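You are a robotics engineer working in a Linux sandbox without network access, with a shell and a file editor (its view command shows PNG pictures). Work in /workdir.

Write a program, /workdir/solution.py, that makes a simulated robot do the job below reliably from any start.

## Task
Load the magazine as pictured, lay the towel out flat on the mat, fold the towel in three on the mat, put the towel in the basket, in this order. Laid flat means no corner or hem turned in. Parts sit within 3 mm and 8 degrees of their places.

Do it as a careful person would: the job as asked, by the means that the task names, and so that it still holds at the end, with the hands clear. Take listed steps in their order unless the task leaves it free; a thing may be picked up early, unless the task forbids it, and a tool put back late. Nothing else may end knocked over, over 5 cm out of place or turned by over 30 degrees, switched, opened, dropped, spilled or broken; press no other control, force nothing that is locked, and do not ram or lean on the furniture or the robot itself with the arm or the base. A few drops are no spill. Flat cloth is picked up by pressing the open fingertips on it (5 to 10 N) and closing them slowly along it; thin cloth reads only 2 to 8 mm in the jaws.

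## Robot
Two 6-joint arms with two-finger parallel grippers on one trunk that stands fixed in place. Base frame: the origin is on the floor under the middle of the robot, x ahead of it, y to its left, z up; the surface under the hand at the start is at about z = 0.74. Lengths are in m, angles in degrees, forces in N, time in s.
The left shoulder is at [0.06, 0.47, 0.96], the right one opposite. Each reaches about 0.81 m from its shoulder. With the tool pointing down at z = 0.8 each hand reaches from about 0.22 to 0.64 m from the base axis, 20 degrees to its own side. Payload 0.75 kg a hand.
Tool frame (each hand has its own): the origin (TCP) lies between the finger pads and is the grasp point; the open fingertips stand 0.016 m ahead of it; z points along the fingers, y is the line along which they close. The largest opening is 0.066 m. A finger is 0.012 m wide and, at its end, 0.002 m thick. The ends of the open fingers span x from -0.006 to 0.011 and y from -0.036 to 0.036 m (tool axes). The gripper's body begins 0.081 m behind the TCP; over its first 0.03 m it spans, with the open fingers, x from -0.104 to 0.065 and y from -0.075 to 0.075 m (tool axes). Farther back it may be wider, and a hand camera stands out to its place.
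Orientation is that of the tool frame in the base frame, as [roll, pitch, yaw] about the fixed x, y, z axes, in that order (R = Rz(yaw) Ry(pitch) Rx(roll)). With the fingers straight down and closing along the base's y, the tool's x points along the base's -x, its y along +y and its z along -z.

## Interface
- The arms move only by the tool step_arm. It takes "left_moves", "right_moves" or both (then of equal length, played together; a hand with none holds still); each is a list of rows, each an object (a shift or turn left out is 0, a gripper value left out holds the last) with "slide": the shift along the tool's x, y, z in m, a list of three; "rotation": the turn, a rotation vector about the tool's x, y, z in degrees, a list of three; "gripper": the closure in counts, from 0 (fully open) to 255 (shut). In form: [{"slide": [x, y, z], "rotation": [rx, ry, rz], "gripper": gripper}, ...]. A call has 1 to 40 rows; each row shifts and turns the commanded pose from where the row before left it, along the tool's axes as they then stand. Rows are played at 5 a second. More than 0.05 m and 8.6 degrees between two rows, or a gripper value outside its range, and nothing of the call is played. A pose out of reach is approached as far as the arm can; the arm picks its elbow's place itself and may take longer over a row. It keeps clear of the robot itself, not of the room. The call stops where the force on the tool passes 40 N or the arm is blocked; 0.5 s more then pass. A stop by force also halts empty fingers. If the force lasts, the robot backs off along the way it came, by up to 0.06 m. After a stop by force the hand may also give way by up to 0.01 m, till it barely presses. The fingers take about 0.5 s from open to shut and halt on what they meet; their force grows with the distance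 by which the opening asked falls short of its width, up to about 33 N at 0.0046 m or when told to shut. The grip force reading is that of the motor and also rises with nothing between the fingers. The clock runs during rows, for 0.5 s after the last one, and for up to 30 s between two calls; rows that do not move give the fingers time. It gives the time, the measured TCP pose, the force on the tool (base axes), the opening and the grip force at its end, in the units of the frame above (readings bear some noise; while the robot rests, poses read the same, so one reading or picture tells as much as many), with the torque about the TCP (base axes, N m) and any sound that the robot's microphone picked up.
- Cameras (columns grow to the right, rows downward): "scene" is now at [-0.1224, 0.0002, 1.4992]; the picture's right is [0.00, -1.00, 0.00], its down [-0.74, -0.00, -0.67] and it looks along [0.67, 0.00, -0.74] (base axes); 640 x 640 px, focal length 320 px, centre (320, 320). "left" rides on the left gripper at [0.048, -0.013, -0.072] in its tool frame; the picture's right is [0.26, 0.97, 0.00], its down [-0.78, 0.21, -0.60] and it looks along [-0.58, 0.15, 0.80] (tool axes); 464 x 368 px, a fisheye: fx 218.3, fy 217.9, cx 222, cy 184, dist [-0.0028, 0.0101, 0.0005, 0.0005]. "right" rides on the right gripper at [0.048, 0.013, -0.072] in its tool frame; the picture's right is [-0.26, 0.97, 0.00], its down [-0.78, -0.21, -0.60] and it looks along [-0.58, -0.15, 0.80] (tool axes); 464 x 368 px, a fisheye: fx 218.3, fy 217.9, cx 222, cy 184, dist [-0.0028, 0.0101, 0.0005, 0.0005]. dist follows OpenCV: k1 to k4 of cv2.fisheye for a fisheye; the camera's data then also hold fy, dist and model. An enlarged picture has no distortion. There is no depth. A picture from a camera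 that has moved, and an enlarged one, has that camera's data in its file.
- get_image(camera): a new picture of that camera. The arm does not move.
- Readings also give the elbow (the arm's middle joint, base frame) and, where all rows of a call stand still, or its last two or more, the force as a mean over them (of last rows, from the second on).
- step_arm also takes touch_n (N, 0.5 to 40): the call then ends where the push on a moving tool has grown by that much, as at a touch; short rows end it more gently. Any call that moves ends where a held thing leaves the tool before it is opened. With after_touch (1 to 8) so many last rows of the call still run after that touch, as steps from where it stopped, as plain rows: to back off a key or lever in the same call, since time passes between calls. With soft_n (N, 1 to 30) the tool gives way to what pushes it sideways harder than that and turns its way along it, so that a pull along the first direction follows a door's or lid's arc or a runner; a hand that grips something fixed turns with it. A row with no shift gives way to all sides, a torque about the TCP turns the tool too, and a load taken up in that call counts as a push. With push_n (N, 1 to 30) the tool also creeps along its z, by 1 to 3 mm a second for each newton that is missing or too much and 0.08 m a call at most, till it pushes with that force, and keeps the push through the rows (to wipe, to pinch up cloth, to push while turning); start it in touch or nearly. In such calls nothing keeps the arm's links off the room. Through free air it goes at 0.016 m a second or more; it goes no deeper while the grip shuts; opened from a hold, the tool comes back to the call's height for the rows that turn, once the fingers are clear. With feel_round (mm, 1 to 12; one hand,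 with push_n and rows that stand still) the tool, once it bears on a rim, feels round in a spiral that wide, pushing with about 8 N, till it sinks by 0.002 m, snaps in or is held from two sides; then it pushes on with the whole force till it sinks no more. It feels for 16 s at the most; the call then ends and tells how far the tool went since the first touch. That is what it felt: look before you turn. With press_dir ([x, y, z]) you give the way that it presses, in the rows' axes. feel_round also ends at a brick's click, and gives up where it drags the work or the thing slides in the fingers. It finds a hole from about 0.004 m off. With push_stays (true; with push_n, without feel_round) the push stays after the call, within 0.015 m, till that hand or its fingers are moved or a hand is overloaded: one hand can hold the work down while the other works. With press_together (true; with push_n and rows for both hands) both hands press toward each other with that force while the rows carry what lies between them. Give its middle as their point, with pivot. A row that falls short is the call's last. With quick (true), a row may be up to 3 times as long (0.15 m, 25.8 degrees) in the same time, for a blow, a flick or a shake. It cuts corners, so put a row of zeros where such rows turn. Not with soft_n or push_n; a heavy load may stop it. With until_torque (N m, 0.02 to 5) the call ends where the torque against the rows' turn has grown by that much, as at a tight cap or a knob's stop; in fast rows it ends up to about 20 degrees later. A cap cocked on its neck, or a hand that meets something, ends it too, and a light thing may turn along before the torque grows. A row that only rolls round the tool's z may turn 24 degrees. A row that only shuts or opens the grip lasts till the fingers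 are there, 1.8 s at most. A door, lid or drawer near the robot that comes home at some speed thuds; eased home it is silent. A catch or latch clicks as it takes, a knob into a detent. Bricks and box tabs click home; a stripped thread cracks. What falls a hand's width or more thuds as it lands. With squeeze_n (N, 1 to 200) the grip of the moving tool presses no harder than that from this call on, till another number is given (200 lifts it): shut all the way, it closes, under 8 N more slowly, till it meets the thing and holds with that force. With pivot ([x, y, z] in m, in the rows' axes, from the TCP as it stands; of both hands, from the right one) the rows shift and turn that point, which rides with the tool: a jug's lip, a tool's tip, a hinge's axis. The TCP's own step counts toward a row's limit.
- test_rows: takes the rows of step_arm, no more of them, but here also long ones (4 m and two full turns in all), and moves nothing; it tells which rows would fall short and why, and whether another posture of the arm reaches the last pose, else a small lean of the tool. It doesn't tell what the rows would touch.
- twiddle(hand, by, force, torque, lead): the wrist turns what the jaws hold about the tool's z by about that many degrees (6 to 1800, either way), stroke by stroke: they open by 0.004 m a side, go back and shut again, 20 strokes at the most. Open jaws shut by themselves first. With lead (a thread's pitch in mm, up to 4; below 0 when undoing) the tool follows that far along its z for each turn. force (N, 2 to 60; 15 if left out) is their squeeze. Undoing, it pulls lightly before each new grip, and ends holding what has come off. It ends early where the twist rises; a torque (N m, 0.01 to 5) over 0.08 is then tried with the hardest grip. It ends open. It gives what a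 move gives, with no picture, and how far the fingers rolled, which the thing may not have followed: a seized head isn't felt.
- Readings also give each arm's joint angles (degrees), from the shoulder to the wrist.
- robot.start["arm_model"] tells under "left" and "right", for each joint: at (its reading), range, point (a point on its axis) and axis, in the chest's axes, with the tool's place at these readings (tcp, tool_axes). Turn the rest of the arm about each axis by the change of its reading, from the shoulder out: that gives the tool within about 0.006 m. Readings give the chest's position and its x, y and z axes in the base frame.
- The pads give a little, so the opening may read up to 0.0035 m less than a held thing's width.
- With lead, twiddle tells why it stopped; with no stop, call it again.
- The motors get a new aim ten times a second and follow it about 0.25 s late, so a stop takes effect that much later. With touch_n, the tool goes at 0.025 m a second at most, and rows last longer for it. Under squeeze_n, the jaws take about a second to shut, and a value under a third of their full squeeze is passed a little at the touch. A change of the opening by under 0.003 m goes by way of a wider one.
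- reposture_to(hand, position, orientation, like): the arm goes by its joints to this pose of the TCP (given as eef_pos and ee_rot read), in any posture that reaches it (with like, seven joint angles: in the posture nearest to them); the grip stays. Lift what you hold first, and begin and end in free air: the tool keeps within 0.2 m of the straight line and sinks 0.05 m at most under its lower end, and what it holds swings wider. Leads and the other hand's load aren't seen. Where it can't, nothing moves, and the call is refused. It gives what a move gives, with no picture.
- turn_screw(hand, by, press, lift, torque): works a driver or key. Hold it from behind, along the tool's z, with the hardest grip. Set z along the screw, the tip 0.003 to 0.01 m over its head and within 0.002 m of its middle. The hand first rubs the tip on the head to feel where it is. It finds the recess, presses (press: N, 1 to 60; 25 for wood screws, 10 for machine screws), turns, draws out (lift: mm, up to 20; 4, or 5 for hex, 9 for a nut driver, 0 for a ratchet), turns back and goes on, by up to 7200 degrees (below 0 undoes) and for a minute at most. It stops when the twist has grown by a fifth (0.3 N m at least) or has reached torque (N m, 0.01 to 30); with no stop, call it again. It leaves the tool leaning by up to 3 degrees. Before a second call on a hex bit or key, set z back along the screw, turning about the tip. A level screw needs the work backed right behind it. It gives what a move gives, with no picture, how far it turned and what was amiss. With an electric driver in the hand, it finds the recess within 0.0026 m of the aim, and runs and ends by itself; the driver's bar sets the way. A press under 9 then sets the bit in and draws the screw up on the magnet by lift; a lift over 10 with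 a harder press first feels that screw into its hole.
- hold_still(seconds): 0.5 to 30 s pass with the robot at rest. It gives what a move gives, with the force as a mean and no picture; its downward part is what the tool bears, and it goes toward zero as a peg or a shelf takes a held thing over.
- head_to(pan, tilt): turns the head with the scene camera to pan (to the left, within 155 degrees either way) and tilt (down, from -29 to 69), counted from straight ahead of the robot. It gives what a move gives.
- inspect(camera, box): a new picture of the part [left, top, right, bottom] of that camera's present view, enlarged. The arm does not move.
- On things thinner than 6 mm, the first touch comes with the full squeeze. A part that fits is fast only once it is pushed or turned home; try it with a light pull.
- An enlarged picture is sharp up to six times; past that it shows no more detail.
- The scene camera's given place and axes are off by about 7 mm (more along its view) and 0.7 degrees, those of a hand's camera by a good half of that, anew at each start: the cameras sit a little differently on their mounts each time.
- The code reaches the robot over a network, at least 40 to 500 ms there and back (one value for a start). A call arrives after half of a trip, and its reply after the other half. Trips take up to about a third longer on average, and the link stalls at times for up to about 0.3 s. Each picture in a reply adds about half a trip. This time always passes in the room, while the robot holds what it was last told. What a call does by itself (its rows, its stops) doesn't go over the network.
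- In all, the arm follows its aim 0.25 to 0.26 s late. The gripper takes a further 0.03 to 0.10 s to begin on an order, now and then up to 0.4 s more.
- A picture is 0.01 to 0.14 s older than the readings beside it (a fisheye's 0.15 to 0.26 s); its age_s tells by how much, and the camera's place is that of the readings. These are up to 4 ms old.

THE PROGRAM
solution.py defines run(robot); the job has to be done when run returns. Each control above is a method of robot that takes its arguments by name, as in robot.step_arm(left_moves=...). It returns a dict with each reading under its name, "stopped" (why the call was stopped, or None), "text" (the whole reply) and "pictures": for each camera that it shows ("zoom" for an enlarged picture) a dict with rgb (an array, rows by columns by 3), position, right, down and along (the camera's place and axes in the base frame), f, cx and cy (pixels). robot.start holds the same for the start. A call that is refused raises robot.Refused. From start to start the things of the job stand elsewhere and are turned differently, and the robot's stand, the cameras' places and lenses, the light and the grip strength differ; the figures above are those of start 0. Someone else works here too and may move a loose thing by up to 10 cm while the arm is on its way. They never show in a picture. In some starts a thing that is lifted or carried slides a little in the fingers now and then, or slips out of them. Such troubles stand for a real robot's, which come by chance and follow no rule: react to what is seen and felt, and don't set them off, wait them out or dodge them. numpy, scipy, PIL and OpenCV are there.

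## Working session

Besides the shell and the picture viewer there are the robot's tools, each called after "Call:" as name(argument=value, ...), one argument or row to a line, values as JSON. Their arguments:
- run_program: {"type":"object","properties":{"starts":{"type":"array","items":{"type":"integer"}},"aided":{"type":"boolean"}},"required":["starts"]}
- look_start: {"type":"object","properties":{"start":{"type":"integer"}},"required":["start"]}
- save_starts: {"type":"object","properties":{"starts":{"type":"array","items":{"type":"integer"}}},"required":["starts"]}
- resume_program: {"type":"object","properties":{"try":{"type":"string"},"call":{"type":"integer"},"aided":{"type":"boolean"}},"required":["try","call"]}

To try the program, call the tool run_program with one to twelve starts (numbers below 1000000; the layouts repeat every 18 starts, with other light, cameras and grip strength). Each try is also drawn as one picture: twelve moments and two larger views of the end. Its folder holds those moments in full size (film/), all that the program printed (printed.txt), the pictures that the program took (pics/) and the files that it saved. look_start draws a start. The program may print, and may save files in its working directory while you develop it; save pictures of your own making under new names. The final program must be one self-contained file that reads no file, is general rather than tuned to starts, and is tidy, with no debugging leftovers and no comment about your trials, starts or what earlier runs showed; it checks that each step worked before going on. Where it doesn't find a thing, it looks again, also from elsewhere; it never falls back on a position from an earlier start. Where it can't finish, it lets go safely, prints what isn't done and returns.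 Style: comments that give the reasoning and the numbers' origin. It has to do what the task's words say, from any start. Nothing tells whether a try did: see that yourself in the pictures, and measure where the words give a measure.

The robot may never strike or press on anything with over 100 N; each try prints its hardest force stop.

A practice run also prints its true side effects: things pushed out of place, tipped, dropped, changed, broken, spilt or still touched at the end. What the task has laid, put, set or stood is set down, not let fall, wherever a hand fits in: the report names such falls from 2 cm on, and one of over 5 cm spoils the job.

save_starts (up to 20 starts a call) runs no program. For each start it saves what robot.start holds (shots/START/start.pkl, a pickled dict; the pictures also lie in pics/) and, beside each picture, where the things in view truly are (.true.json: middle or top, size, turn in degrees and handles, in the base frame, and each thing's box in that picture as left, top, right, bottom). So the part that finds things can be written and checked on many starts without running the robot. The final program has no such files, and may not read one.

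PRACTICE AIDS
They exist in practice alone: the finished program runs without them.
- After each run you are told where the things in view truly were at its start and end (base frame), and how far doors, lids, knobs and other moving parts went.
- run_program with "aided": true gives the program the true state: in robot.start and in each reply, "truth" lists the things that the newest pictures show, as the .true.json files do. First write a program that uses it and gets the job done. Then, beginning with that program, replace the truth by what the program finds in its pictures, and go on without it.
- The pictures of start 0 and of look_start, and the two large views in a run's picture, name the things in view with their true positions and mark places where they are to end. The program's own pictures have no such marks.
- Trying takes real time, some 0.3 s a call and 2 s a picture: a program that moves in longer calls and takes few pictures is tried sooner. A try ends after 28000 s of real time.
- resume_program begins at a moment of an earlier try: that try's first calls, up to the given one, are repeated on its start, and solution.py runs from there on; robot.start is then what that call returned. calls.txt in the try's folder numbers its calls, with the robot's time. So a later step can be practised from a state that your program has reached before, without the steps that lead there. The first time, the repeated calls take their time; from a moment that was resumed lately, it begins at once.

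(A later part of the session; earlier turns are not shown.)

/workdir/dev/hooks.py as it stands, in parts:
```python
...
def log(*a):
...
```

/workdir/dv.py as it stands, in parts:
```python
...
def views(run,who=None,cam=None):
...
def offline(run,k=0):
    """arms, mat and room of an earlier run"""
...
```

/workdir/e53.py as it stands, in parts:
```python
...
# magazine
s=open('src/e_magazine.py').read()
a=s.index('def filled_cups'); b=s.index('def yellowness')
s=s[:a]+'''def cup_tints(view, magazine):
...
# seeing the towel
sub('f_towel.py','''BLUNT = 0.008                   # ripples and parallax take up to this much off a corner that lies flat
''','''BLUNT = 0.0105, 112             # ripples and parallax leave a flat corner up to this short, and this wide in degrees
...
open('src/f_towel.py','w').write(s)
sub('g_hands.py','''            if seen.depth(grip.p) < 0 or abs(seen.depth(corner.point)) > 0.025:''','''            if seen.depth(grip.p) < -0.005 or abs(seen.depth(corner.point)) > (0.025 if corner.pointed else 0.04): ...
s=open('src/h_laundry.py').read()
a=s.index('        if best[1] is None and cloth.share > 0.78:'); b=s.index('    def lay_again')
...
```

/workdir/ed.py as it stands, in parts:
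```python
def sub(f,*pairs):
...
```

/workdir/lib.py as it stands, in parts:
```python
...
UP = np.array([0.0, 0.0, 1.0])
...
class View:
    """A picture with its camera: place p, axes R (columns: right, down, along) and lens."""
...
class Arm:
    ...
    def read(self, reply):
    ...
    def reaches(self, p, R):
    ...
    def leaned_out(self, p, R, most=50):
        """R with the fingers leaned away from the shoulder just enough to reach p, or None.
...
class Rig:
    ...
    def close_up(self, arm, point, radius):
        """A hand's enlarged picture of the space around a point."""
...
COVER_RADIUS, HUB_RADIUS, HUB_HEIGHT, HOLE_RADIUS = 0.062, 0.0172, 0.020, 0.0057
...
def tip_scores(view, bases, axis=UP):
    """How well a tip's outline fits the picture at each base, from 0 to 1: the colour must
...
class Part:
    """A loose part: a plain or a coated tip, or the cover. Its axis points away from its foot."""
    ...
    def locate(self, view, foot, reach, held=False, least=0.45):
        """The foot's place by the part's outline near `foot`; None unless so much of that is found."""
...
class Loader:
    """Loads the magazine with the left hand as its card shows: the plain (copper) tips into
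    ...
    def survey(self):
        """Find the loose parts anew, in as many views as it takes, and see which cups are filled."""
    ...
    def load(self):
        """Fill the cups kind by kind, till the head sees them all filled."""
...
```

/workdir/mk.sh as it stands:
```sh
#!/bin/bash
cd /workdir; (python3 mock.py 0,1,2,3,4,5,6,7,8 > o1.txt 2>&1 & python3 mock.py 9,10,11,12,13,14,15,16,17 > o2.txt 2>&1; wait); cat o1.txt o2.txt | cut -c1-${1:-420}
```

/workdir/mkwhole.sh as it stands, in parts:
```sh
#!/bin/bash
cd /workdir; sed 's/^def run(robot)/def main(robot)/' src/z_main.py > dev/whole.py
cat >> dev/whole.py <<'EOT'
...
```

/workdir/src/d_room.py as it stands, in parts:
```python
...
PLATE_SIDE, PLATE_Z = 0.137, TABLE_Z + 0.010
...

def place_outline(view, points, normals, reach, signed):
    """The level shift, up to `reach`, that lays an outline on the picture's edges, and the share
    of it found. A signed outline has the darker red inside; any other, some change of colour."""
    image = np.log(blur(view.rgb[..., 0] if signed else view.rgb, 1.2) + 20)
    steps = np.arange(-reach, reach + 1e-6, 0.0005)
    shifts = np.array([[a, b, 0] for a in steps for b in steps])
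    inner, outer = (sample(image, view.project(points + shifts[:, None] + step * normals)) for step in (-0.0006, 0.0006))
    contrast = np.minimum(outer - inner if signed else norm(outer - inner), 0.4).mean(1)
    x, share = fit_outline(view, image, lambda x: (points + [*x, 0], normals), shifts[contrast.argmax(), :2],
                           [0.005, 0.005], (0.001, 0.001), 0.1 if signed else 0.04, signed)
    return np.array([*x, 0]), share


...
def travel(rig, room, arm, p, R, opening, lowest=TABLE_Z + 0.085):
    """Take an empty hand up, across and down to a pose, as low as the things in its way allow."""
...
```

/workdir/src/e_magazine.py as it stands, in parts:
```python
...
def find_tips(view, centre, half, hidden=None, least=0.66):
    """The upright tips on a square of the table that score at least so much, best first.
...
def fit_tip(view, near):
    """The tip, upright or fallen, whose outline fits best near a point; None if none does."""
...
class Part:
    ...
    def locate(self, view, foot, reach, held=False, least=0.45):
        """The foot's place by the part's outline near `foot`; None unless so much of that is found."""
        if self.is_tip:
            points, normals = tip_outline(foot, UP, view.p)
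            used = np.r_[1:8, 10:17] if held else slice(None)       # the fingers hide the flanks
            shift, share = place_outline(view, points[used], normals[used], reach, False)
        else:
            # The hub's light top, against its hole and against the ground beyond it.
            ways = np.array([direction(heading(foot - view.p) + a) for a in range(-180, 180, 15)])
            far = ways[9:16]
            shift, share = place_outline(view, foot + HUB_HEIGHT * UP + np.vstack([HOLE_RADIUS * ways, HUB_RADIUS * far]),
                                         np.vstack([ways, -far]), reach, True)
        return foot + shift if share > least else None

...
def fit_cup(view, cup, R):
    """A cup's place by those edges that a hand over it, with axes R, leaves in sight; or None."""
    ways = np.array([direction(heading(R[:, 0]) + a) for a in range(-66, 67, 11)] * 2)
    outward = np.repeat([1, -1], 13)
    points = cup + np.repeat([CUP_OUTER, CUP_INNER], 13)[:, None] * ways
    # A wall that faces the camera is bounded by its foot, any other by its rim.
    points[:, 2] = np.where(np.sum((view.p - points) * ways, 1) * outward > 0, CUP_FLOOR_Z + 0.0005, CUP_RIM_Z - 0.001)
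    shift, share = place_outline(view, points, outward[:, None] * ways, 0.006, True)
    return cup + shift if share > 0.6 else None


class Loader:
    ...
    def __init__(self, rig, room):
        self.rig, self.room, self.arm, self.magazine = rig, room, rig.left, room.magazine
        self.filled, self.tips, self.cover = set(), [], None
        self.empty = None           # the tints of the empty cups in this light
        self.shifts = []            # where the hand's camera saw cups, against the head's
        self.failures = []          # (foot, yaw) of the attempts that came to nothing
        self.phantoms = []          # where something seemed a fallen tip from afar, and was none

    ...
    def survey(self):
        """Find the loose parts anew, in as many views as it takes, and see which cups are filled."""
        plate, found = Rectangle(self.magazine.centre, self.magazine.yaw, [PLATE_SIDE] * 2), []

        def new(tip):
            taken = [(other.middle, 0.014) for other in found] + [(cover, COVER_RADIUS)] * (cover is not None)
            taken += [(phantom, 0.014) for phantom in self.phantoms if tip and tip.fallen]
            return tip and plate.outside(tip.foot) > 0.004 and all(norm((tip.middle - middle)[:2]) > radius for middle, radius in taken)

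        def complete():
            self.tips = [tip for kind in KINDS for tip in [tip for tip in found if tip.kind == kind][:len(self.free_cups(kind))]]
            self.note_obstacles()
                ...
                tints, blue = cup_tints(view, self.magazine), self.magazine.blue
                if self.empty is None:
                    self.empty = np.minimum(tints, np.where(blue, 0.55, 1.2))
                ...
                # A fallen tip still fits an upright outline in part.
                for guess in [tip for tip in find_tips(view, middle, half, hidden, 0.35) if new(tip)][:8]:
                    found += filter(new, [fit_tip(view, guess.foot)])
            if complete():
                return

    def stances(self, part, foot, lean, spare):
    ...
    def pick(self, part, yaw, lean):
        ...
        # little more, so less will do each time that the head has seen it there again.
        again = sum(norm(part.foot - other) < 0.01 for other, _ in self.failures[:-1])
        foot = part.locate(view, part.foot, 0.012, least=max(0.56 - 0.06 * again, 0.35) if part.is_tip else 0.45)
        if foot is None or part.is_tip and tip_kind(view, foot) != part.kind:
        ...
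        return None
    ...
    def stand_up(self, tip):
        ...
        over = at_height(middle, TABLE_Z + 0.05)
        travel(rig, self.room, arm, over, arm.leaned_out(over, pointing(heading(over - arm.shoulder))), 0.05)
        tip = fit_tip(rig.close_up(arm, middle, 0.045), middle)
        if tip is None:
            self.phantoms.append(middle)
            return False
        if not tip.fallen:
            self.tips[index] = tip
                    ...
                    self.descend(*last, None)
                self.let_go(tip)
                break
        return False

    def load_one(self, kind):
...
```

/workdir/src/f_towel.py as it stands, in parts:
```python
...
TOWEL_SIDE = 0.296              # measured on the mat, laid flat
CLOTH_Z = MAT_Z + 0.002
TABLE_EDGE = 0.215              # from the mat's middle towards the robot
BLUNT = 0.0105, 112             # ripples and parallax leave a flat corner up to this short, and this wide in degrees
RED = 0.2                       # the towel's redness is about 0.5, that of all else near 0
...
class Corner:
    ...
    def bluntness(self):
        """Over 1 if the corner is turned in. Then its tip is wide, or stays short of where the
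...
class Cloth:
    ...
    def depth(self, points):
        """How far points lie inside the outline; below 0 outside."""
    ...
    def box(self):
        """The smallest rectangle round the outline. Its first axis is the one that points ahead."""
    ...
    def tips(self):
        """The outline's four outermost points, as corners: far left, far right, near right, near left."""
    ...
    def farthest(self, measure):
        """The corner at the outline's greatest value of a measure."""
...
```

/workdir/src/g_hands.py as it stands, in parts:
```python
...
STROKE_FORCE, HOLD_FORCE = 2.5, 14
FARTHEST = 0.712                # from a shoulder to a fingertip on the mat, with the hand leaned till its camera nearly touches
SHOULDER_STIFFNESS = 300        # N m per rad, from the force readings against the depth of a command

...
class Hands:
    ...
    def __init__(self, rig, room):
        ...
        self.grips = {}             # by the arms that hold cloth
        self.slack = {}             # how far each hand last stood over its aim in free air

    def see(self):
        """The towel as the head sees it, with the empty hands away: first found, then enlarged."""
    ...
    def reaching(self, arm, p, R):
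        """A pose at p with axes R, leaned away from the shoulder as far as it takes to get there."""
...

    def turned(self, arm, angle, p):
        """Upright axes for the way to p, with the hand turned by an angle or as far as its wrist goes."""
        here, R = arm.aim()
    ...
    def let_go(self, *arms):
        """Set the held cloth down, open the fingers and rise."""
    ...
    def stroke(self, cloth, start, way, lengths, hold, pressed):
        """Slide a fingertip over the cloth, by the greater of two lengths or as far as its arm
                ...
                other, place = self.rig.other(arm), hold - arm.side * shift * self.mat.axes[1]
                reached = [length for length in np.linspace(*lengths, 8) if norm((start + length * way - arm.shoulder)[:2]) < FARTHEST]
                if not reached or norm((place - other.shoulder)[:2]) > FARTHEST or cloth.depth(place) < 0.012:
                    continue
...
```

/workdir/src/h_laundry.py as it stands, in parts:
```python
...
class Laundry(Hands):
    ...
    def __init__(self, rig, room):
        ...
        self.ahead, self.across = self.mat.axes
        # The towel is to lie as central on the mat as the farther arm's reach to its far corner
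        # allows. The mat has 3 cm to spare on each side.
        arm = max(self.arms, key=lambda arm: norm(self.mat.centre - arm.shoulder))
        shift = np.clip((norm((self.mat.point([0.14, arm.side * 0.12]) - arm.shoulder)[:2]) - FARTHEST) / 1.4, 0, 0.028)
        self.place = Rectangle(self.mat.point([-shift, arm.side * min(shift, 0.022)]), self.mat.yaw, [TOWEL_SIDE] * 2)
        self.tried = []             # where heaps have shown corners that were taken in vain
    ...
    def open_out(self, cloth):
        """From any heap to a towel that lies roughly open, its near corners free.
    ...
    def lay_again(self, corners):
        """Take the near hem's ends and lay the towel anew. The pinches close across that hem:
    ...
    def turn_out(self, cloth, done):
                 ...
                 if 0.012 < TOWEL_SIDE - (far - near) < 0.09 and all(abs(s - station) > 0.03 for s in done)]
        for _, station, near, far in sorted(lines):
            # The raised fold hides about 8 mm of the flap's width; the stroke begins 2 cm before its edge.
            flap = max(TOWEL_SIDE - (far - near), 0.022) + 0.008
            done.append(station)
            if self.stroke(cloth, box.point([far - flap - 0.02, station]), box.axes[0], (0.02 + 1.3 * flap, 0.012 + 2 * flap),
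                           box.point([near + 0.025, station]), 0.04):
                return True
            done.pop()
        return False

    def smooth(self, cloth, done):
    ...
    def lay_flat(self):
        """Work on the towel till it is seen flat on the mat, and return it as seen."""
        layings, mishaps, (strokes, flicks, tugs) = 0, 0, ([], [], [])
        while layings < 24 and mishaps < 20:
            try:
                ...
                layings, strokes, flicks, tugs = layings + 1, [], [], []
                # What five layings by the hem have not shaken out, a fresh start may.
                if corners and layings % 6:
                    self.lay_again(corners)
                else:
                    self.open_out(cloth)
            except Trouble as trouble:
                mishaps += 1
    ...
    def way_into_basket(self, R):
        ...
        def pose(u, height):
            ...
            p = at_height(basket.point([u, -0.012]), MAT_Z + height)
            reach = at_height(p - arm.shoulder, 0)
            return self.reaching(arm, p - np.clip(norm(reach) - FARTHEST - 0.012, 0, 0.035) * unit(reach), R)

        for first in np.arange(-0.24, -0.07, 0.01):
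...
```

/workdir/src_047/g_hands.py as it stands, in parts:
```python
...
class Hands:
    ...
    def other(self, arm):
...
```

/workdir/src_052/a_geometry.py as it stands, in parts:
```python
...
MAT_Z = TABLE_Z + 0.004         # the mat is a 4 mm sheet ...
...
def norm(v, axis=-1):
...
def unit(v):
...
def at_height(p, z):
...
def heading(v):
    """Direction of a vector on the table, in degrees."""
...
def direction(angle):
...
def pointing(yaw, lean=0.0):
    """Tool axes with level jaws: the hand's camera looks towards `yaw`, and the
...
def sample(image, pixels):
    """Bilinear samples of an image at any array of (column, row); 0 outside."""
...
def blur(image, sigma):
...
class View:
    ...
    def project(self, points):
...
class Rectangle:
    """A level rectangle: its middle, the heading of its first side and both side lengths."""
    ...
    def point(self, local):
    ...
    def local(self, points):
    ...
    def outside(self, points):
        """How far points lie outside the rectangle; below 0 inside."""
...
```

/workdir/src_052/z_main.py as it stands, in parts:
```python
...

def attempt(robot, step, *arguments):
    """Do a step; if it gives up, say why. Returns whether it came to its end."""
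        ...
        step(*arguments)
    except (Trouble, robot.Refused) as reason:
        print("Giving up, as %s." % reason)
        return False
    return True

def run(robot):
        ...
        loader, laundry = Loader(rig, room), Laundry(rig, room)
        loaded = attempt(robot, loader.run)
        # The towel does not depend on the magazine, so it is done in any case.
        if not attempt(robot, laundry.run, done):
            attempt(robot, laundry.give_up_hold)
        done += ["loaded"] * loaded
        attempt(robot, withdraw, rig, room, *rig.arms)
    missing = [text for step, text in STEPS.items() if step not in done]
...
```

```bash
cd /workdir && sed -n '/^class Rig/,$p' src/b_arm.py
```

```text
class Rig:
    """The robot, moved and seen in true coordinates."""

    def __init__(self, robot):
        self.robot = robot
        self.left, self.right = Arm("left", robot.start), Arm("right", robot.start)
        self.arms = (self.left, self.right)
        self.scene = None                   # the latest whole picture of the head's camera
        self.head_fix = np.zeros(3), np.eye(3)
        self.reply = robot.start

    def other(self, arm):
        return self.right if arm is self.left else self.left

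    def take(self, reply):
        self.reply = reply
        for arm in self.arms:
            arm.read(reply)
        return reply

    # --- motion ---

    def anchor(self, arm, joints=None):
        """Make the commanded pose known again, by sending the arm to where it is, or to true joints."""
        joints, arm.trim = arm.joints + arm.offsets if joints is None else joints, np.zeros(6)
        p, R = arm.command_for(joints, np.zeros(6))
        try:
            self.take(self.robot.reposture_to(
                hand=arm.name, position=p.tolist(),
                orientation=Rotation.from_matrix(R).as_euler("xyz", degrees=True).tolist(),
                like=np.insert(np.degrees((joints - arm.offsets) * arm.signs), 2, 0).tolist()))
        except self.robot.Refused:
            # Nothing has moved, and the command is about where the arm stands.
            joints, (p, R) = arm.joints + arm.offsets, arm.chain(arm.joints)[:2]
        arm.command, arm.goal, arm.drift = (p, R), joints, np.zeros(6)

    def leg(self, arm, start, end, count, swing):
        """True joints along one leg: a straight line, or with `swing` even turns of the joints.
        A swing's end may name, third, the joints whose posture it is to have."""
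        shares = np.arange(1, count + 1) / count
        if swing:
            return [start + share * (arm.solve(*end) - start) for share in shares]
        p0, R0 = arm.pose_of(start)
        spin = turn_vector(R0.T @ end[1])
        path = [start]
        for share in shares:
            path.append(arm.solve(p0 + share * (end[0] - p0), R0 @ turn(share * spin), path[-1]))
        return path[1:]

    def move(self, paths, speed=0.2, swing=False, opening=None, rows=0, rest=0, persist=False):
        """Take arms through their waypoints (p, R) in step; returns why it stopped, or None.

        `opening` is set at the start, or evenly along the way if each leg is to last at least
        `rows`. `rest` rows stand still at the end.
        """
        tracks = {arm: [arm.goal] for arm in paths}
        for index in range(len(next(iter(paths.values())))):
            ends = {arm: path[index] for arm, path in paths.items()}
            count = max(rows, 1)
            for arm, end in ends.items():
                start = tracks[arm][-1]
                sweep = np.abs(self.leg(arm, start, end, 1 if swing else 6, swing)[-1] - start).max()
                # 7 degrees a row keep every joint within its speed.
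                count = max(count, norm(end[0] - arm.pose_of(start)[0]) / (speed * ROW_TIME), np.degrees(sweep) / 7)
            for arm, end in ends.items():
                tracks[arm] += self.leg(arm, tracks[arm][-1], end, int(np.ceil(count)), swing)
        for arm, track in tracks.items():
            if np.abs(track[-1] - track[0]).max() > np.radians(8):
                arm.trim = np.zeros(6)      # it holds only near the place where it was found
        last = len(track) - 1

        def opened(arm, k):
            if opening is None or k > (last if rows else 1):
                return None
            return arm.opening + (opening - arm.opening) * k / last if rows else opening

        return self.play([{arm: (track[min(k, last)], opened(arm, k)) for arm, track in tracks.items()}
                          for k in range(1, last + rest + 1)], persist)

    def go(self, arm, p, R=None, **options):
        return self.move({arm: [(np.asarray(p, float), arm.aim()[1] if R is None else R)]}, **options)

    def grip(self, arm, opening, rest):
        return self.play([{arm: (arm.goal, opening)}] + [{arm: (arm.goal, None)}] * rest)

    def play(self, steps, persist=False):
        """Turn steps {arm: (true joints, opening)} into rows, with an allowance for each joint's
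        friction, and play them. The robot stops whenever something slips from between the
        fingers; with `persist`, as for cloth, the rest is played all the same."""
        arms, lines = list(steps[0]), []
        now = {arm: (arm.command, arm.goal, arm.drift) for arm in arms}
        for index, step in enumerate(steps):
            following, parts = {}, 1
            for arm, (joints, _) in step.items():
                command, goal, drift = now[arm]
                # A joint counts as having turned round after a quarter of a degree.
                drift = np.clip(drift + np.degrees(joints - goal) / 0.125, -1, 1)
                target = arm.command_for(joints, drift)
                following[arm] = target, joints, drift
                parts = max(parts, norm(target[0] - command[0]) / 0.049,
                            np.degrees(norm(turn_vector(command[1].T @ target[1]))) / 8.4)
            rows = [rows_between(now[arm][0], following[arm][0], int(np.ceil(parts)), step[arm][1]) for arm in arms]
            lines += [(index, line) for line in zip(*rows)]
            now = following
        size = int(np.ceil(len(lines) / np.ceil(len(lines) / 40)))
        for first in range(0, len(lines), size):
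            call = lines[first:first + size]
            reply = self.take(self.robot.step_arm(**{arm.name + "_moves": [line[k] for _, line in call] for k, arm in enumerate(arms)}))
            reason = reply["stopped"] or next((text for key, text in reply.items() if re.search("short|out of reach", key)), None)
            if reason:
                for arm in arms:
                    self.anchor(arm)
                slip = re.search(r"row (\d+).*left the tool", reason)
                if persist and slip:
                    index = call[min(int(slip[1]), len(call)) - 1][0]
                    return self.play(steps[index + 1:] or steps[-1:], persist)
                return reason
        for arm in arms:
            arm.command, arm.goal, arm.drift = now[arm]
            # Past a straight wrist the robot may have chosen another posture.
            if np.abs(arm.joints + arm.offsets - arm.goal).max() > np.radians(15):
                arm.goal = arm.joints + arm.offsets
        return None

    def correct(self, arm):
        """Add what each joint still lacks to its command; good while they go on the same way."""
        arm.trim += np.clip(arm.goal - arm.offsets - arm.joints, -0.01, 0.01)

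    # --- pictures ---

    def _correct(self, view, arm):
        if arm is None:
            view.p, view.R = view.p + self.head_fix[0], self.head_fix[1] @ view.R
        else:
            view.raw = view.p, view.R, arm.joints
            view.p, view.R = arm.place_camera(*view.raw)
        return view

    def look(self, arm=None):
        """A whole picture from a hand's camera, or without an arm from the head's."""
        name = arm.name if arm else "scene"
        view = self._correct(View(self.robot.get_image(camera=name)["pictures"][name]), arm)
        if arm is None:
            self.scene = view
        return view

    def enlarge(self, box, arm=None):
        reply = self.robot.inspect(camera=arm.name if arm else "scene", box=[int(round(b)) for b in box])
        return self._correct(View(reply["pictures"]["zoom"]), arm)

    def look_at(self, points):
        """The head's enlarged picture of the smallest square that shows all these points."""
        pixels = self.scene.project(points)
        low, high = pixels.min(0), pixels.max(0)
        width = self.scene.rgb.shape[1]
        half = min((high - low).max() / 2, width / 2)
        centre = np.clip((low + high) / 2, half, width - half)
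        return self.enlarge([*(centre - half), *(centre + half)])

    def look_over(self, centre, half):
        """The head's enlarged picture of a level square."""
        return self.look_at(Rectangle(centre, 0, [2 * half, 2 * half]).corners())

    def close_up(self, arm, point, radius):
        """A hand's enlarged picture of the space around a point."""
        p, R = arm.pose()
        point = R.T @ (point - p)
        half = min(arm.camera.f[0] * radius / norm(point - arm.camera.p), 150)
        centre = np.clip(arm.camera.project(point), half, np.array(arm.camera.rgb.shape[1::-1]) - half)
        return self.enlarge([*(centre - half), *(centre + half)], arm)
```

```bash
cd /workdir && grep -n -B2 -A2 "stopped'" runs/055_start71/log.txt | cut -c1-220 | head -12; rm -rf src_055; cp -r src src_055; cat > e70.py <<'E'
from ed import sub
sub('d_room.py','''def place_outline(view, points, normals, reach, signed):
    """The level shift, up to `reach`, that lays an outline on the picture's edges, and the share
    of it found. A signed outline has the darker red inside; any other, some change of colour."""
    image = np.log(blur(view.rgb[..., 0] if signed else view.rgb, 1.2) + 20)
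''','''def place_outline(view, points, normals, reach, shade=None):
    """The level shift, up to `reach`, that lays an outline on the picture's edges, and the share
    of it found. The picture `shade` is darker inside it; without one, any change of colour will do."""
    signed = shade is not None
    image = np.log(blur(shade if signed else view.rgb, 1.2) + 20)
''')
sub('e_magazine.py','normals[used], reach, False)','normals[used], reach)',
'''            # The hub's light top, against its hole and against the ground beyond it.
''','''            # The hub's light yellow top, against its hole and against the ground beyond it.
            yellow = np.maximum(view.rgb[..., 1].astype(np.float32) - view.rgb[..., 2], 0)
''','np.vstack([ways, -far]), reach, True)','np.vstack([ways, -far]), reach, yellow)',
'ways, 0.006, True)','ways, 0.006, view.rgb[..., 0])',
'''            return tip and plate.outside(tip.foot) > 0.004 and all(norm((tip.middle - middle)[:2]) > radius for middle, radius in taken)
''','''            return (tip and plate.outside(tip.foot) > 0.004 and self.room.mat.local(tip.foot)[0] > -TABLE_EDGE
                    and all(norm((tip.middle - middle)[:2]) > radius for middle, radius in taken))
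''',
'''        plate, found = Rectangle(self.magazine.centre, self.magazine.yaw, [PLATE_SIDE] * 2), []
''','''        plate, found, faint = Rectangle(self.magazine.centre, self.magazine.yaw, [PLATE_SIDE] * 2), [], []
''',
'''                for guess in [tip for tip in find_tips(view, middle, half, hidden, 0.35) if new(tip)][:8]:
                    found += filter(new, [fit_tip(view, guess.foot)])
            if complete():
                return
''','''                guesses = [tip for tip in find_tips(view, middle, half, hidden, 0.35) if new(tip)][:8]
                faint = faint or guesses
                for guess in guesses:
                    tip = fit_tip(view, guess.foot)
                    if new(tip) and not sample(hidden, view.project(tip.middle[None]))[0]:
                        found.append(tip)
            if complete():
                return
        # A grey tip on a dark table may fit badly in every view. So the best guesses are taken
        # for the missing ones, till the hand has looked at them in vain four times.
        found += [tip for tip in faint if new(tip) and self.failed_at(tip.foot) < 4]
        complete()

    def failed_at(self, foot):
        return sum(norm(foot - other) < 0.01 for other, _ in self.failures)
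''',
'''        again = sum(norm(part.foot - other) < 0.01 for other, _ in self.failures[:-1])
''','''        again = self.failed_at(part.foot) - 1
''',
'''        travel(rig, self.room, arm, over, arm.leaned_out(over, pointing(heading(over - arm.shoulder))), 0.05)
        tip = fit_tip(rig.close_up(arm, middle, 0.045), middle)
        if tip is None:
            self.phantoms.append(middle)
            return False
''','''        R = arm.leaned_out(over, pointing(heading(over - arm.shoulder)))
        self.phantoms.append(middle)
        if R is None:
            return False
        travel(rig, self.room, arm, over, R, 0.05)
        tip = fit_tip(rig.close_up(arm, middle, 0.045), middle)
        if tip is None:
            return False
''',
'''                self.let_go(tip)
                break
''','''                self.let_go(tip)
                self.phantoms.pop()
                break
''',
'''# where something seemed a fallen tip from afar, and was none''','''# where something seemed a fallen tip, and could not be taken for one''')
sub('f_towel.py','''TABLE_EDGE = 0.215              # from the mat's middle towards the robot
''','')
sub('g_hands.py','''FARTHEST = 0.712                # from a shoulder to a fingertip on the mat, with the hand leaned till its camera nearly touches
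''','',
'''        self.slack = {}             # how far each hand last stood over its aim in free air
''','''        self.slack = {}             # how far each hand last stood over its aim in free air
        self.farthest = {arm: self.reach_on_mat(arm) for arm in self.arms}
''',
'''    def turned(self, arm, angle, p):
''','''    def reach_on_mat(self, arm):
        """How far from its shoulder a fingertip gets, with the hand leaned till its camera nearly
        touches. As in `stance`, 1 cm is kept for corrections."""
        outward = heading(self.mat.centre - arm.shoulder)
        R = pointing(outward + 15 * arm.side, 44)
        for distance in np.arange(0.75, 0.65, -0.002):
            p = at_height(arm.shoulder + distance * direction(outward), MAT_Z + 0.008)
            if arm.reaches(p + 0.01 * unit(p - arm.shoulder), R):
                break
        return distance - 0.002

    def excess(self, arm, p):
        """How far a point of the mat lies beyond a fingertip's reach; below 0 within it."""
        return norm((p - arm.shoulder)[:2]) - self.farthest[arm]

    def turned(self, arm, angle, p):
''',
'''if norm((start + length * way - arm.shoulder)[:2]) < FARTHEST]
                if not reached or norm((place - other.shoulder)[:2]) > FARTHEST or cloth.depth(place) < 0.012:''',
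'''if self.excess(arm, start + length * way) < 0]
                if not reached or self.excess(other, place) > 0 or cloth.depth(place) < 0.012:''')
sub('h_laundry.py','''        # The towel is to lie as central on the mat as the farther arm's reach to its far corner
        # allows. The mat has 3 cm to spare on each side.
        arm = max(self.arms, key=lambda arm: norm(self.mat.centre - arm.shoulder))
        shift = np.clip((norm((self.mat.point([0.14, arm.side * 0.12]) - arm.shoulder)[:2]) - FARTHEST) / 1.4, 0, 0.028)
''','''        # The towel is to lie as central on the mat as allows the farther arm to reach the outer
        # 6 cm of its far hem. The mat has 3 cm to spare on each side.
        arm = max(self.arms, key=lambda arm: self.excess(arm, self.mat.centre))
        shift = np.clip(self.excess(arm, self.mat.point([TOWEL_SIDE / 2, arm.side * 0.09])) / 1.4, 0, 0.028)
''',
'''            reach = at_height(p - arm.shoulder, 0)
            return self.reaching(arm, p - np.clip(norm(reach) - FARTHEST - 0.012, 0, 0.035) * unit(reach), R)
''','''            back = np.clip(self.excess(arm, p) - 0.012, 0, 0.035)
            return self.reaching(arm, p - back * unit(at_height(p - arm.shoulder, 0)), R)
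''',
'''        for _, station, near, far in sorted(lines):
            # The raised fold hides about 8 mm of the flap's width; the stroke begins 2 cm before its edge.
            flap = max(TOWEL_SIDE - (far - near), 0.022) + 0.008
            done.append(station)
            if self.stroke(cloth, box.point([far - flap - 0.02, station]), box.axes[0], (0.02 + 1.3 * flap, 0.012 + 2 * flap),
                           box.point([near + 0.025, station]), 0.04):
                return True
            done.pop()
        return False
''','''        # A flap may fall back unless its edge is pushed well past the fold, so lines where the
        # arm's reach allows that come first.
        for past in (0.6, 0.3):
            for _, station, near, far in sorted(lines):
                # The raised fold hides about 8 mm of the flap's width; the stroke begins 2 cm before its edge.
                flap = max(TOWEL_SIDE - (far - near), 0.022) + 0.008
                if self.stroke(cloth, box.point([far - flap - 0.02, station]), box.axes[0], (0.02 + (1 + past) * flap, 0.012 + 2 * flap),
                               box.point([near + 0.025, station]), 0.04):
                    done.append(station)
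                    return True
        return False
''',
'''        layings, mishaps, (strokes, flicks, tugs) = 0, 0, ([], [], [])
''','''        layings, mishaps, setbacks, (strokes, flicks, tugs) = 0, 0, 0, ([], [], [])
''',
'''                # What five layings by the hem have not shaken out, a fresh start may.
                if corners and layings % 6:
                    self.lay_again(corners)
                else:
                    self.open_out(cloth)
''','''                # What five layings by the hem have not shaken out, a fresh start may. A corner
                # that has stayed curled while it hung is a worse sign, and counts twice.
                setbacks += 1 + (cloth.share > 0.78 and max(tip.bluntness() for tip in cloth.tips()[2:]) > 1.3)
                if corners and setbacks < 6:
                    self.lay_again(corners)
                else:
                    setbacks = 0
                    self.open_out(cloth)
''')
sub('z_main.py','''    except (Trouble, robot.Refused) as reason:
        print("Giving up, as %s." % reason)
        return False
''','''    except Exception as reason:     # whatever it is, the hands still have to let go
        print("Giving up, as %s." % reason)
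        return False
''','def attempt(robot, step','def attempt(step','attempt(robot, loader','attempt(loader','attempt(robot, laundry.run','attempt(laundry.run',
'attempt(robot, laundry.give','attempt(laundry.give','attempt(robot, withdraw','attempt(withdraw')
E
python3 e70.py; sed -n 1,30p src/d_room.py; grep -n "def sample" -A12 src/a_geometry.py
```

```text
34-[290 #233 v56] pick ('coated', array([0.3421, 0.2478, 0.74  ]), -45, 0, array([-1.9,  0.6, 10. ]), 0.0146)
35-[296 #239 v57] insert (True, array([-0.3, -0.1,  0. ]), array([0.3, 0. , 1.3]))
36:  [299] {'stopped': 'stopped in row 3 (left hand): the force on the tool passed its limit at 55 N (the readings are from after the stop); the commanded pose is now the measured one'}
37-[301 #243 v57] move True
38-[306 #246 v58] survey ([], [0, 1, 2, 3, 4, 5, 6, 7, 8, 9], array([0.4291, 0.4516, 0.74  ]))


# ----------------------------------------------------------------------------
# The things that stand on the table, and keeping the hands clear of them
# ----------------------------------------------------------------------------

# The magazine's measures, triangulated from the head's and a hand's pictures.
CUP_COUNT = 10
CUP_RING = 0.047                # from the pin to a cup's middle
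CUP_OUTER, CUP_INNER = 0.0121, 0.0090
CUP_FLOOR_Z, CUP_RIM_Z = TABLE_Z + 0.023, TABLE_Z + 0.034
POST_Z, PIN_Z = TABLE_Z + 0.049, TABLE_Z + 0.074
PLATE_SIDE, PLATE_Z = 0.137, TABLE_Z + 0.010
# The instruction card leans back, and the basket is a shallow tray (measured likewise).
CARD_WIDTH, CARD_HEIGHT, CARD_LEAN = 0.42, 0.27, np.radians(25)
BASKET_SIZE, BASKET_RIM_Z = (0.35, 0.16), TABLE_Z + 0.04
# The robot's own trunk: front and top as test_rows reports them, with 1 cm to spare.
TRUNK_X, TRUNK_Z = 0.17, 0.872


def box_points(xs, ys, zs, step=0.014):
    axes = [np.linspace(a, b, int(np.ceil((b - a) / step)) + 1) for a, b in (xs, ys, zs)]
    points = np.stack(np.meshgrid(*axes), -1).reshape(-1, 3)
    return points[np.any((points == points.min(0)) | (points == points.max(0)), axis=1)]


# The hand's body in the tool's axes, from the finger ends, as its side views show it:
# the jaws' rail, the camera, the housing opposite it, and the wrist.
HAND_BODY = np.vstack([box_points((-0.028, 0.024), (-0.077, 0.077), (-0.122, -0.088)),
                       box_points((0.035, 0.061), (-0.022, 0.022), (-0.110, -0.087)),
89:def sample(image, pixels):
90-    """Bilinear samples of an image at any array of (column, row); 0 outside."""
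91-    flat = pixels.reshape(-1, 2).astype(np.float32)
92-    count = len(flat)
93-    grid = np.vstack([flat, np.zeros((1024 - count % 1024, 2), np.float32)]).reshape(-1, 1024, 2)
94-    out = cv2.remap(image, grid, None, cv2.INTER_LINEAR)
95-    return out.reshape(-1, *image.shape[2:])[:count].reshape(pixels.shape[:-1] + image.shape[2:])
96-
97-
98-def blur(image, sigma):
99-    return cv2.GaussianBlur(image.astype(np.float32), (0, 0), sigma)
100-
101-
```

```bash
cd /workdir && python3 - <<'E'
from ed import sub
sub('d_room.py','''# The robot's own trunk''','''TABLE_EDGE = 0.215              # from the mat's middle towards the robot
# The robot's own trunk''')
E
cp lib.py lib_old.py; ./mkwhole.sh; cat > t75.py <<'E'
from dv import *
import lib_old,re
for lg in sorted(glob.glob('runs/05[25]_start*/log.txt')+glob.glob('runs/04[89]_start*/log.txt')+glob.glob('runs/05[01]_start*/log.txt')):
    run=lg.split('/')[1]; T=open(lg).read()
    for m in re.finditer(r"v(\d+)\] pick \('cover', array\(\[([^\]]*)\]\), [-\d]+, [-\d]+, (None|array)",T):
        n=int(m[1])-(m[3]!='None'); foot=np.array([float(x) for x in m[2].split(',')]); v=load(f'runs/{run}/v{n:03d}.pkl')
        vo=lib_old.View.__new__(lib_old.View); vo.__dict__=v.__dict__
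        g=foot+[0.004,-0.005,0]
        a=lib_old.Part(g,'cover').locate(vo,g,0.012); b=Part(g,'cover').locate(v,g,0.012,least=0.6)
        out=[None if x is None else ((x-foot)[:2]*1e3).round(1).tolist() for x in (a,b)]
        if m[3]!='None':
            v2=load(f'runs/{run}/v{n+1:03d}.pkl'); vo.__dict__=v2.__dict__; g=foot+[0,0,0.015]
            a=lib_old.Part(g,'cover').locate(vo,g,0.005,True); b=Part(g,'cover').locate(v2,g,0.005,True,least=0.6)
            out+=[None if x is None else ((x-g)[:2]*1e3).round(1).tolist() for x in (a,b)]
        print(run,n,out)
E
python3 t75.py
```

```text
undefined STATE 2588
049_start20 56 [[-0.0, 0.0], [0.2, 0.1], None, None]
049_start22 58 [[0.0, 0.1], [0.1, 0.1], None, None]
049_start27 57 [[-0.0, 0.0], [0.1, -0.0], [-2.8, 3.3], None]
049_start30 55 [[-0.0, 0.1], [0.1, 0.0], [-2.7, 0.2], None]
051_start16 59 [[-0.0, 0.1], None, [-3.8, -1.1], None]
051_start18 55 [[0.0, 0.1], [0.1, 0.1], [-3.8, -1.0], [-3.7, -1.0]]
051_start38 55 [[0.1, 0.0], None, [-1.6, 1.2], None]
051_start48 56 [[-0.0, 0.0], [0.2, 0.0], [0.4, 1.7], [0.4, 1.7]]
052_start39 55 [[0.0, 0.1], [0.2, 0.1], [-2.9, -0.6], [-2.8, -0.7]]
052_start41 58 [[-0.0, 0.1], [0.2, 0.1], [1.7, -0.8], [1.8, -0.8]]
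052_start42 56 [[0.0, -0.0], [0.1, -0.0], [2.7, 1.4], [2.8, 1.4]]
052_start43 58 [[0.0, 0.0], None, [0.5, -0.6], [0.7, -0.2]]
052_start44 55 [[0.0, -0.1], [0.2, -0.1], [-0.3, 1.3], [-0.2, 1.4]]
052_start45 55 [[-0.0, 0.1], [0.1, 0.1], [0.5, 0.8], [0.7, 0.7]]
052_start46 57 [[-0.0, -0.0], [0.1, -0.0], [-1.2, 1.2], [-1.0, 1.2]]
052_start47 55 [[0.0, 0.0], None, [-0.5, -1.0], None]
052_start50 57 [[-0.0, 0.0], [0.0, 0.0], [0.4, -1.3], [0.4, -1.3]]
052_start52 55 [[-0.1, 0.1], [0.0, 0.1], [-0.9, -1.2], None]
052_start56 56 [[0.0, -0.1], None, [-3.8, 2.7], None]
055_start37 56 [None, None]
055_start37 59 [None, None]
055_start37 62 [None, None]
055_start37 65 [None, None]
055_start54 64 [[0.1, 0.0], [0.2, 0.0], None, None]
055_start57 62 [[-0.0, 0.1], [0.1, 0.1], [-1.1, 1.7], [-1.0, 1.8]]
055_start58 62 [[-0.1, 0.1], [-0.0, 0.1], [-0.9, -0.9], None]
055_start59 57 [[0.0, 0.0], [0.2, 0.1], [1.8, 0.5], [2.0, 0.5]]
055_start61 57 [[-0.0, -0.0], [0.1, -0.0], [-5.1, 0.0], None]
055_start63 57 [[-0.0, 0.0], [-0.2, -0.1], [1.9, 0.9], None]
055_start66 69 [[-0.0, 0.2], [0.3, 0.1], [4.3, 1.1], [4.3, 1.1]]
055_start68 57 [[0.0, -0.1], [0.2, -0.1], [-2.1, 2.4], [-1.9, 2.5]]
055_start70 59 [[0.0, 0.1], None, [-4.1, 0.4], None]
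055_start71 59 [[-0.0, 0.0], [0.2, 0.0], [-0.9, 1.7], [-0.8, 1.8]]
```

```bash
cd /workdir && cat > t76.py <<'E'
from dv import *
import re,sys
for run in sys.argv[1:]:
    arms,mat,room=offline(run); T=open(f'runs/{run}/log.txt').read()
    S=[v for v in views(run,cam='scene') if v.n>=22]
    class R: left=arms[0]
    L=Loader(R,room); middle=mat.centre+[0.02,0.42,0]
    for m in list(re.finditer(r"v(\d+)\] survey (.*)",T))[:3]:
        v=[x for x in S if x.n<=int(m[1])][-1]
        L.views=lambda:iter([(v,middle,0.36)])
        L.survey(); print(run,v.n,len(L.filled),len(L.tips),[(t.kind[0],t.fallen,t.foot[:2].round(3).tolist()) for t in L.tips if t.fallen or tip_scores(v,t.foot[None])[0]<0.66],m[2][:55])
E
python3 t76.py 055_start69 055_start66 055_start37 055_start61 2>&1 | cut -c1-250; ./mk.sh 500 | sed 's/open.*stow [0-9/]*//'
```

```text
055_start69 23 0 10 [('c', True, [0.344, 0.534])] (['p', 'p', 'p', 'p', 'p', 'c', 'c', 'c', 'c', 'c_'], [
055_start69 37 2 8 [('c', False, [0.351, 0.54])] (['p', 'p', 'p', 'c', 'c', 'c', 'c', 'c_'], [0, 1], arr
055_start69 62 9 1 [('c', False, [0.351, 0.54])] (['c_'], [0, 1, 2, 3, 4, 6, 7, 8, 9], array([0.5478, 0.
055_start66 23 0 10 [] (['p', 'p', 'p', 'p', 'p', 'c', 'c', 'c', 'c', 'c'], []
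055_start66 68 10 0 [] ([], [0, 1, 2, 3, 4, 5, 6, 7, 8, 9], array([0.7135, 0.4
055_start37 24 0 10 [] (['p', 'p', 'p', 'p', 'p', 'c', 'c', 'c', 'c', 'c'], []
055_start37 55 10 0 [] ([], [0, 1, 2, 3, 4, 5, 6, 7, 8, 9], array([0.5342, 0.3
055_start37 58 10 0 [] ([], [0, 1, 2, 3, 4, 5, 6, 7, 8, 9], array([0.5342, 0.3
055_start61 23 0 10 [] (['p', 'p', 'p', 'p', 'p', 'c', 'c', 'c', 'c', 'c'], []
055_start61 37 4 6 [] (['p', 'c', 'c', 'c', 'c', 'c'], [0, 1, 2, 3], array([0
055_start61 56 10 0 [] ([], [0, 1, 2, 3, 4, 5, 6, 7, 8, 9], array([0.544 , 0.4
0 [ 0.52  -0.025] [-0.0133  0.0133]  []
1 [ 0.42  -0.025] [0. 0.]  []
2 [ 0.47  -0.175] [-0.028  0.022]  []
3 [ 0.47  -0.075] [-0.0059  0.0059]  []
4 [0.52  0.025] [-0.0132 -0.0132]  []
5 [ 0.42  -0.125] [-0.0033  0.0033]  []
6 [ 0.42  -0.125] [-0.0031  0.0031]  []
7 [ 0.42  -0.025] [0. 0.]  []
8 [ 0.42  -0.125] [-0.003  0.003]  []
9 [ 0.47  -0.025] [0. 0.]  []
10 [ 0.42  -0.025] [0. 0.]  []
11 [ 0.42  -0.025] [0. 0.]  []
12 [ 0.57  -0.075] [-0.028  0.022]  ['no turn -0.12']
13 [ 0.42  -0.125] [-0.003  0.003]  []
14 [ 0.42  -0.125] [-0.0029  0.0029]  []
15 [ 0.52  -0.025] [-0.0132  0.0132]  []
16 [ 0.47  -0.075] [-0.0056  0.0056]  []
17 [ 0.42  -0.125] [-0.003  0.003]  []
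```

```bash
cd /workdir && grep -n "^def fit_outline" -A32 src/*.py | cut -d- -f3-; cat > t75.py <<'E'
from dv import *
import re
def shares(v,foot,reach):
    ways = np.array([direction(heading(foot - v.p) + a) for a in range(-180, 180, 15)]); far = ways[9:16]
    P,N=foot + HUB_HEIGHT * UP + np.vstack([HOLE_RADIUS * ways, HUB_RADIUS * far]),np.vstack([ways, -far])
    r,g,b=np.moveaxis(v.rgb.astype(np.float32),-1,0); o=[]
    for im in (r,np.maximum(g-b,0),None,np.maximum(r+g-b,0)/2,np.maximum(g-b/2,0)):
        s,sh=place_outline(v,P,N,reach,im); o.append('%.2f(%4.1f %4.1f)'%(sh,s[0]*1e3,s[1]*1e3))
    return ' '.join(o)
for lg in sorted(glob.glob('runs/05[125]_start*/log.txt')):
    run=lg.split('/')[1]; T=open(lg).read()
    for m in re.finditer(r"v(\d+)\] pick \('cover', array\(\[([^\]]*)\]\), [-\d]+, [-\d]+, (None|array)",T):
        n=int(m[1])-(m[3]!='None'); foot=np.array([float(x) for x in m[2].split(',')]); v=load(f'runs/{run}/v{n:03d}.pkl')
        print(run[4:],shares(v,foot,0.012), '|', shares(load(f'runs/{run}/v{n+1:03d}.pkl'),foot+[0,0,0.015],0.005) if m[3]!='None' else '')
E
python3 t75.py
```

```text
src/d_room.py:74:def fit_outline(view, image, outline, start, spread, reaches, contrast, signed=True):
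    """Adjust a model's parameters till its outline lies on the picture's edges.

    `outline(x)` gives points and outward normals, `spread` how far each parameter is trusted,
    `reaches` the shrinking search widths in m. Returns x and the share of the outline found.
    """
    x, spread = np.array(start, float), np.array(spread, float)
    scale = view.f[0] / norm(outline(x)[0].mean(0) - view.p)        # pixels per m
    for reach in reaches:
        reach = max(reach * scale, 2.0)
        edges, across, strength = edge_search(view, image, *outline(x), reach, signed)
        seen = strength > contrast

        def misses(x):
            return np.sum((view.project(outline(x)[0]) - edges) * across, 1)[seen]

        x = x + spread * least_squares(
            lambda step: np.r_[robust(misses(x + spread * step) / (0.25 * reach)), (x - start) / spread + step],
            np.zeros(len(x)), method="lm").x
    return x, np.sum(np.abs(misses(x)) < max(0.0004 * scale, 0.8)) / len(seen)


def place_outline(view, points, normals, reach, shade=None):
    """The level shift, up to `reach`, that lays an outline on the picture's edges, and the share
    of it found. The picture `shade` is darker inside it; without one, any change of colour will do."""
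    signed = shade is not None
    image = np.log(blur(shade if signed else view.rgb, 1.2) + 20)
    steps = np.arange(-reach, reach + 1e-6, 0.0005)
    shifts = np.array([[a, b, 0] for a in steps for b in steps])
    inner, outer = (sample(image, view.project(points + shifts[:, None] + step * normals)) for step in (-0.0006, 0.0006))
    contrast = np.minimum(outer - inner if signed else norm(outer - inner), 0.4).mean(1)
    x, share = fit_outline(view, image, lambda x: (points + [*x, 0], normals), shifts[contrast.argmax(), :2],
                           [0.005, 0.005], (0.001, 0.001), 0.1 if signed else 0.04, signed)
start16 0.58( 0.0  0.0) 0.55( 0.0 -0.0) 0.55(-0.0 -0.0) 0.55( 0.0 -0.0) 0.55( 0.0 -0.0) | 0.52(-3.8 -1.1) 0.48(-3.7 -1.1) 0.48(-3.7 -1.1) 0.48(-3.8 -1.1) 0.52(-3.8 -1.1)
start18 0.68(-0.0  0.1) 0.71( 0.1  0.0) 0.65(-0.0  0.0) 0.68( 0.0  0.0) 0.68( 0.0  0.0) | 0.58(-3.8 -1.0) 0.61(-3.7 -1.0) 0.58(-3.8 -1.0) 0.61(-3.8 -1.0) 0.61(-3.8 -1.0)
start38 0.61( 0.1 -0.0) 0.55( 0.3 -0.2) 0.61( 0.0 -0.1) 0.58( 0.1 -0.1) 0.58( 0.1 -0.1) | 0.55(-1.6  1.2) 0.55(-1.5  1.1) 0.55(-1.7  1.1) 0.55(-1.6  1.1) 0.55(-1.6  1.1)
start48 1.00(-0.0  0.0) 0.84( 0.2  0.1) 0.90(-0.1 -0.0) 0.94( 0.0  0.1) 0.87( 0.0  0.1) | 0.94( 0.4  1.7) 1.00( 0.4  1.7) 1.00( 0.2  1.6) 1.00( 0.4  1.7) 1.00( 0.4  1.7)
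start39 0.97( 0.0  0.0) 0.90( 0.2  0.1) 0.90(-0.0 -0.0) 0.97( 0.1  0.0) 0.97( 0.1  0.0) | 0.55(-2.9 -0.6) 0.61(-2.8 -0.7) 0.55(-2.9 -0.6) 0.58(-2.9 -0.7) 0.58(-2.9 -0.7)
start41 0.74(-0.0  0.0) 0.97( 0.1 -0.0) 0.68(-0.1 -0.0) 0.77( 0.0 -0.0) 0.77( 0.0 -0.0) | 1.00( 1.7 -0.8) 1.00( 1.8 -0.8) 0.94( 1.7 -0.8) 1.00( 1.8 -0.8) 1.00( 1.8 -0.8)
start42 1.00( 0.0 -0.0) 0.71( 0.1 -0.0) 1.00(-0.1 -0.1) 0.90( 0.1 -0.0) 0.97( 0.0 -0.0) | 1.00( 2.7  1.4) 0.84( 2.8  1.4) 1.00( 2.6  1.3) 0.97( 2.7  1.4) 1.00( 2.7  1.4)
start43 0.58( 0.0  0.0) 0.55( 0.3 -0.1) 0.61(-0.0 -0.1) 0.52( 0.1  0.0) 0.55( 0.0 -0.0) | 0.52( 0.5 -0.6) 0.65( 0.7 -0.2) 0.74( 0.3 -0.7) 0.68( 0.5 -0.4) 0.61( 0.5 -0.8)
start44 1.00( 0.0 -0.1) 0.77( 0.2 -0.0) 0.90(-0.0 -0.1) 1.00( 0.1 -0.1) 1.00( 0.1 -0.1) | 1.00(-0.3  1.3) 1.00(-0.2  1.4) 1.00(-0.5  1.3) 1.00(-0.3  1.3) 1.00(-0.3  1.3)
start45 1.00(-0.0  0.0) 0.77( 0.2  0.1) 1.00(-0.1 -0.0) 1.00( 0.0  0.0) 1.00( 0.0  0.0) | 0.65( 0.5  0.8) 0.74( 0.7  0.7) 0.61( 0.4  0.8) 0.65( 0.6  0.8) 0.65( 0.5  0.8)
start46 1.00( 0.0  0.0) 0.97( 0.1  0.0) 1.00(-0.1 -0.1) 1.00( 0.0  0.0) 1.00( 0.0  0.0) | 0.97(-1.2  1.2) 0.94(-1.0  1.2) 1.00(-1.3  1.2) 0.97(-1.1  1.2) 0.97(-1.2  1.2)
start47 0.58( 0.0 -0.0) 0.58( 0.1  0.0) 0.58(-0.0 -0.1) 0.58( 0.1 -0.0) 0.58( 0.1 -0.0) | 0.58(-0.5 -1.0) 0.58(-0.4 -1.0) 0.52(-0.5 -1.0) 0.58(-0.4 -1.0) 0.58(-0.4 -1.0)
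start50 1.00(-0.1  0.0) 1.00( 0.0  0.0) 1.00(-0.1  0.0) 1.00(-0.0  0.0) 1.00(-0.0  0.0) | 0.77( 0.4 -1.3) 0.71( 0.4 -1.3) 0.87( 0.3 -1.3) 0.74( 0.4 -1.3) 0.74( 0.4 -1.3)
start52 0.58(-0.0  0.0) 0.61( 0.0  0.1) 0.58(-0.1 -0.0) 0.58(-0.0  0.0) 0.58(-0.0  0.0) | 0.55(-0.9 -1.2) 0.52(-0.8 -1.2) 0.52(-1.0 -1.2) 0.55(-0.9 -1.2) 0.55(-0.9 -1.2)
start56 0.61( 0.0 -0.0) 0.58( 0.1  0.1) 0.61(-0.0 -0.0) 0.61( 0.0 -0.0) 0.61( 0.0 -0.1) | 0.45(-3.8  2.7) 0.48(-3.7  2.8) 0.48(-3.2  2.2) 0.48(-3.8  2.8) 0.45(-3.8  2.8)
start37 0.29(-0.0 -0.3) 0.45(-0.3 -0.3) 0.55(-0.9 -0.9) 0.48(-0.4 -0.3) 0.45(-0.5 -0.4) | 
start37 0.39( 0.2 -0.3) 0.45( 0.1 -0.0) 0.55(-0.7 -0.4) 0.48( 0.0 -0.1) 0.45(-0.5 -0.3) | 
start37 0.26( 0.0 -0.8) 0.39(-0.6 -0.4) 0.58(-1.0 -1.5) 0.35(-0.7 -0.5) 0.39(-0.8 -0.6) | 
start37 0.32(-0.3 -1.0) 0.48(-0.2 -0.2) 0.55(-0.2 -0.0) 0.48(-0.2 -0.1) 0.52(-0.2 -0.1) | 
start54 0.58( 0.0 -0.0) 0.58( 0.2 -0.0) 0.58( 0.0 -0.1) 0.58( 0.1 -0.0) 0.58( 0.1 -0.0) | 0.35(-5.3  0.2) 0.29(-4.8  0.2) 0.42(-4.4  0.8) 0.32(-4.9  0.3) 0.29(-4.9  0.3)
start57 1.00(-0.0  0.0) 0.74( 0.1  0.1) 1.00(-0.1  0.0) 0.97( 0.0  0.0) 0.90( 0.0  0.0) | 0.97(-1.1  1.7) 0.94(-1.0  1.8) 0.90(-1.3  1.7) 0.97(-1.1  1.7) 0.97(-1.1  1.7)
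start58 0.61(-0.0  0.0) 0.61( 0.0  0.1) 0.58(-0.1  0.0) 0.61(-0.0  0.1) 0.61(-0.0  0.1) | 0.58(-0.9 -0.9) 0.55(-0.8 -0.9) 0.55(-0.9 -1.0) 0.55(-0.8 -0.9) 0.58(-0.8 -0.9)
start59 0.61( 0.0 -0.0) 0.90( 0.2 -0.1) 0.65(-0.0 -0.1) 0.65( 0.0 -0.0) 0.65( 0.0 -0.1) | 1.00( 1.8  0.5) 1.00( 2.0  0.5) 1.00( 1.8  0.5) 1.00( 1.9  0.5) 1.00( 1.9  0.5)
start61 1.00(-0.0  0.0) 0.77( 0.1  0.1) 1.00(-0.1  0.1) 1.00( 0.0  0.0) 1.00(-0.0  0.0) | 0.58(-5.1  0.0) 0.55(-5.0 -0.0) 0.55(-5.1 -0.0) 0.58(-5.1 -0.0) 0.58(-5.1 -0.0)
start63 0.90(-0.0  0.0) 0.81(-0.2 -0.1) 0.90(-0.0  0.0) 0.90(-0.1 -0.0) 0.84(-0.1 -0.0) | 0.58( 1.9  0.9) 0.55( 1.9  0.9) 0.58( 1.9  0.9) 0.55( 1.9  0.9) 0.55( 1.9  0.9)
start66 0.74(-0.0  0.1) 0.61( 0.3  0.1) 0.71(-0.1  0.0) 0.68( 0.1  0.2) 0.65( 0.0  0.2) | 0.77( 4.3  1.1) 0.77( 4.3  1.1) 0.87( 4.3  1.1) 0.77( 4.3  1.2) 0.77( 4.3  1.2)
start68 1.00( 0.0 -0.0) 0.74( 0.2 -0.0) 1.00(-0.1 -0.1) 0.90( 0.1 -0.0) 0.97( 0.0 -0.0) | 0.90(-2.1  2.4) 0.97(-1.9  2.5) 0.77(-2.3  2.4) 0.97(-2.0  2.4) 0.97(-2.0  2.4)
start70 0.61( 0.0 -0.0) 0.58( 0.1  0.0) 0.61( 0.0 -0.1) 0.61( 0.1 -0.0) 0.61( 0.0 -0.0) | 0.45(-4.1  0.4) 0.52(-4.0  0.4) 0.39(-4.1  0.3) 0.45(-4.1  0.3) 0.45(-4.1  0.3)
start71 1.00(-0.0 -0.0) 1.00( 0.2  0.0) 0.77(-0.1 -0.1) 1.00( 0.0 -0.0) 1.00( 0.0 -0.0) | 0.65(-0.9  1.7) 0.65(-0.8  1.8) 0.65(-1.0  1.7) 0.65(-0.9  1.7) 0.65(-0.9  1.7)
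```

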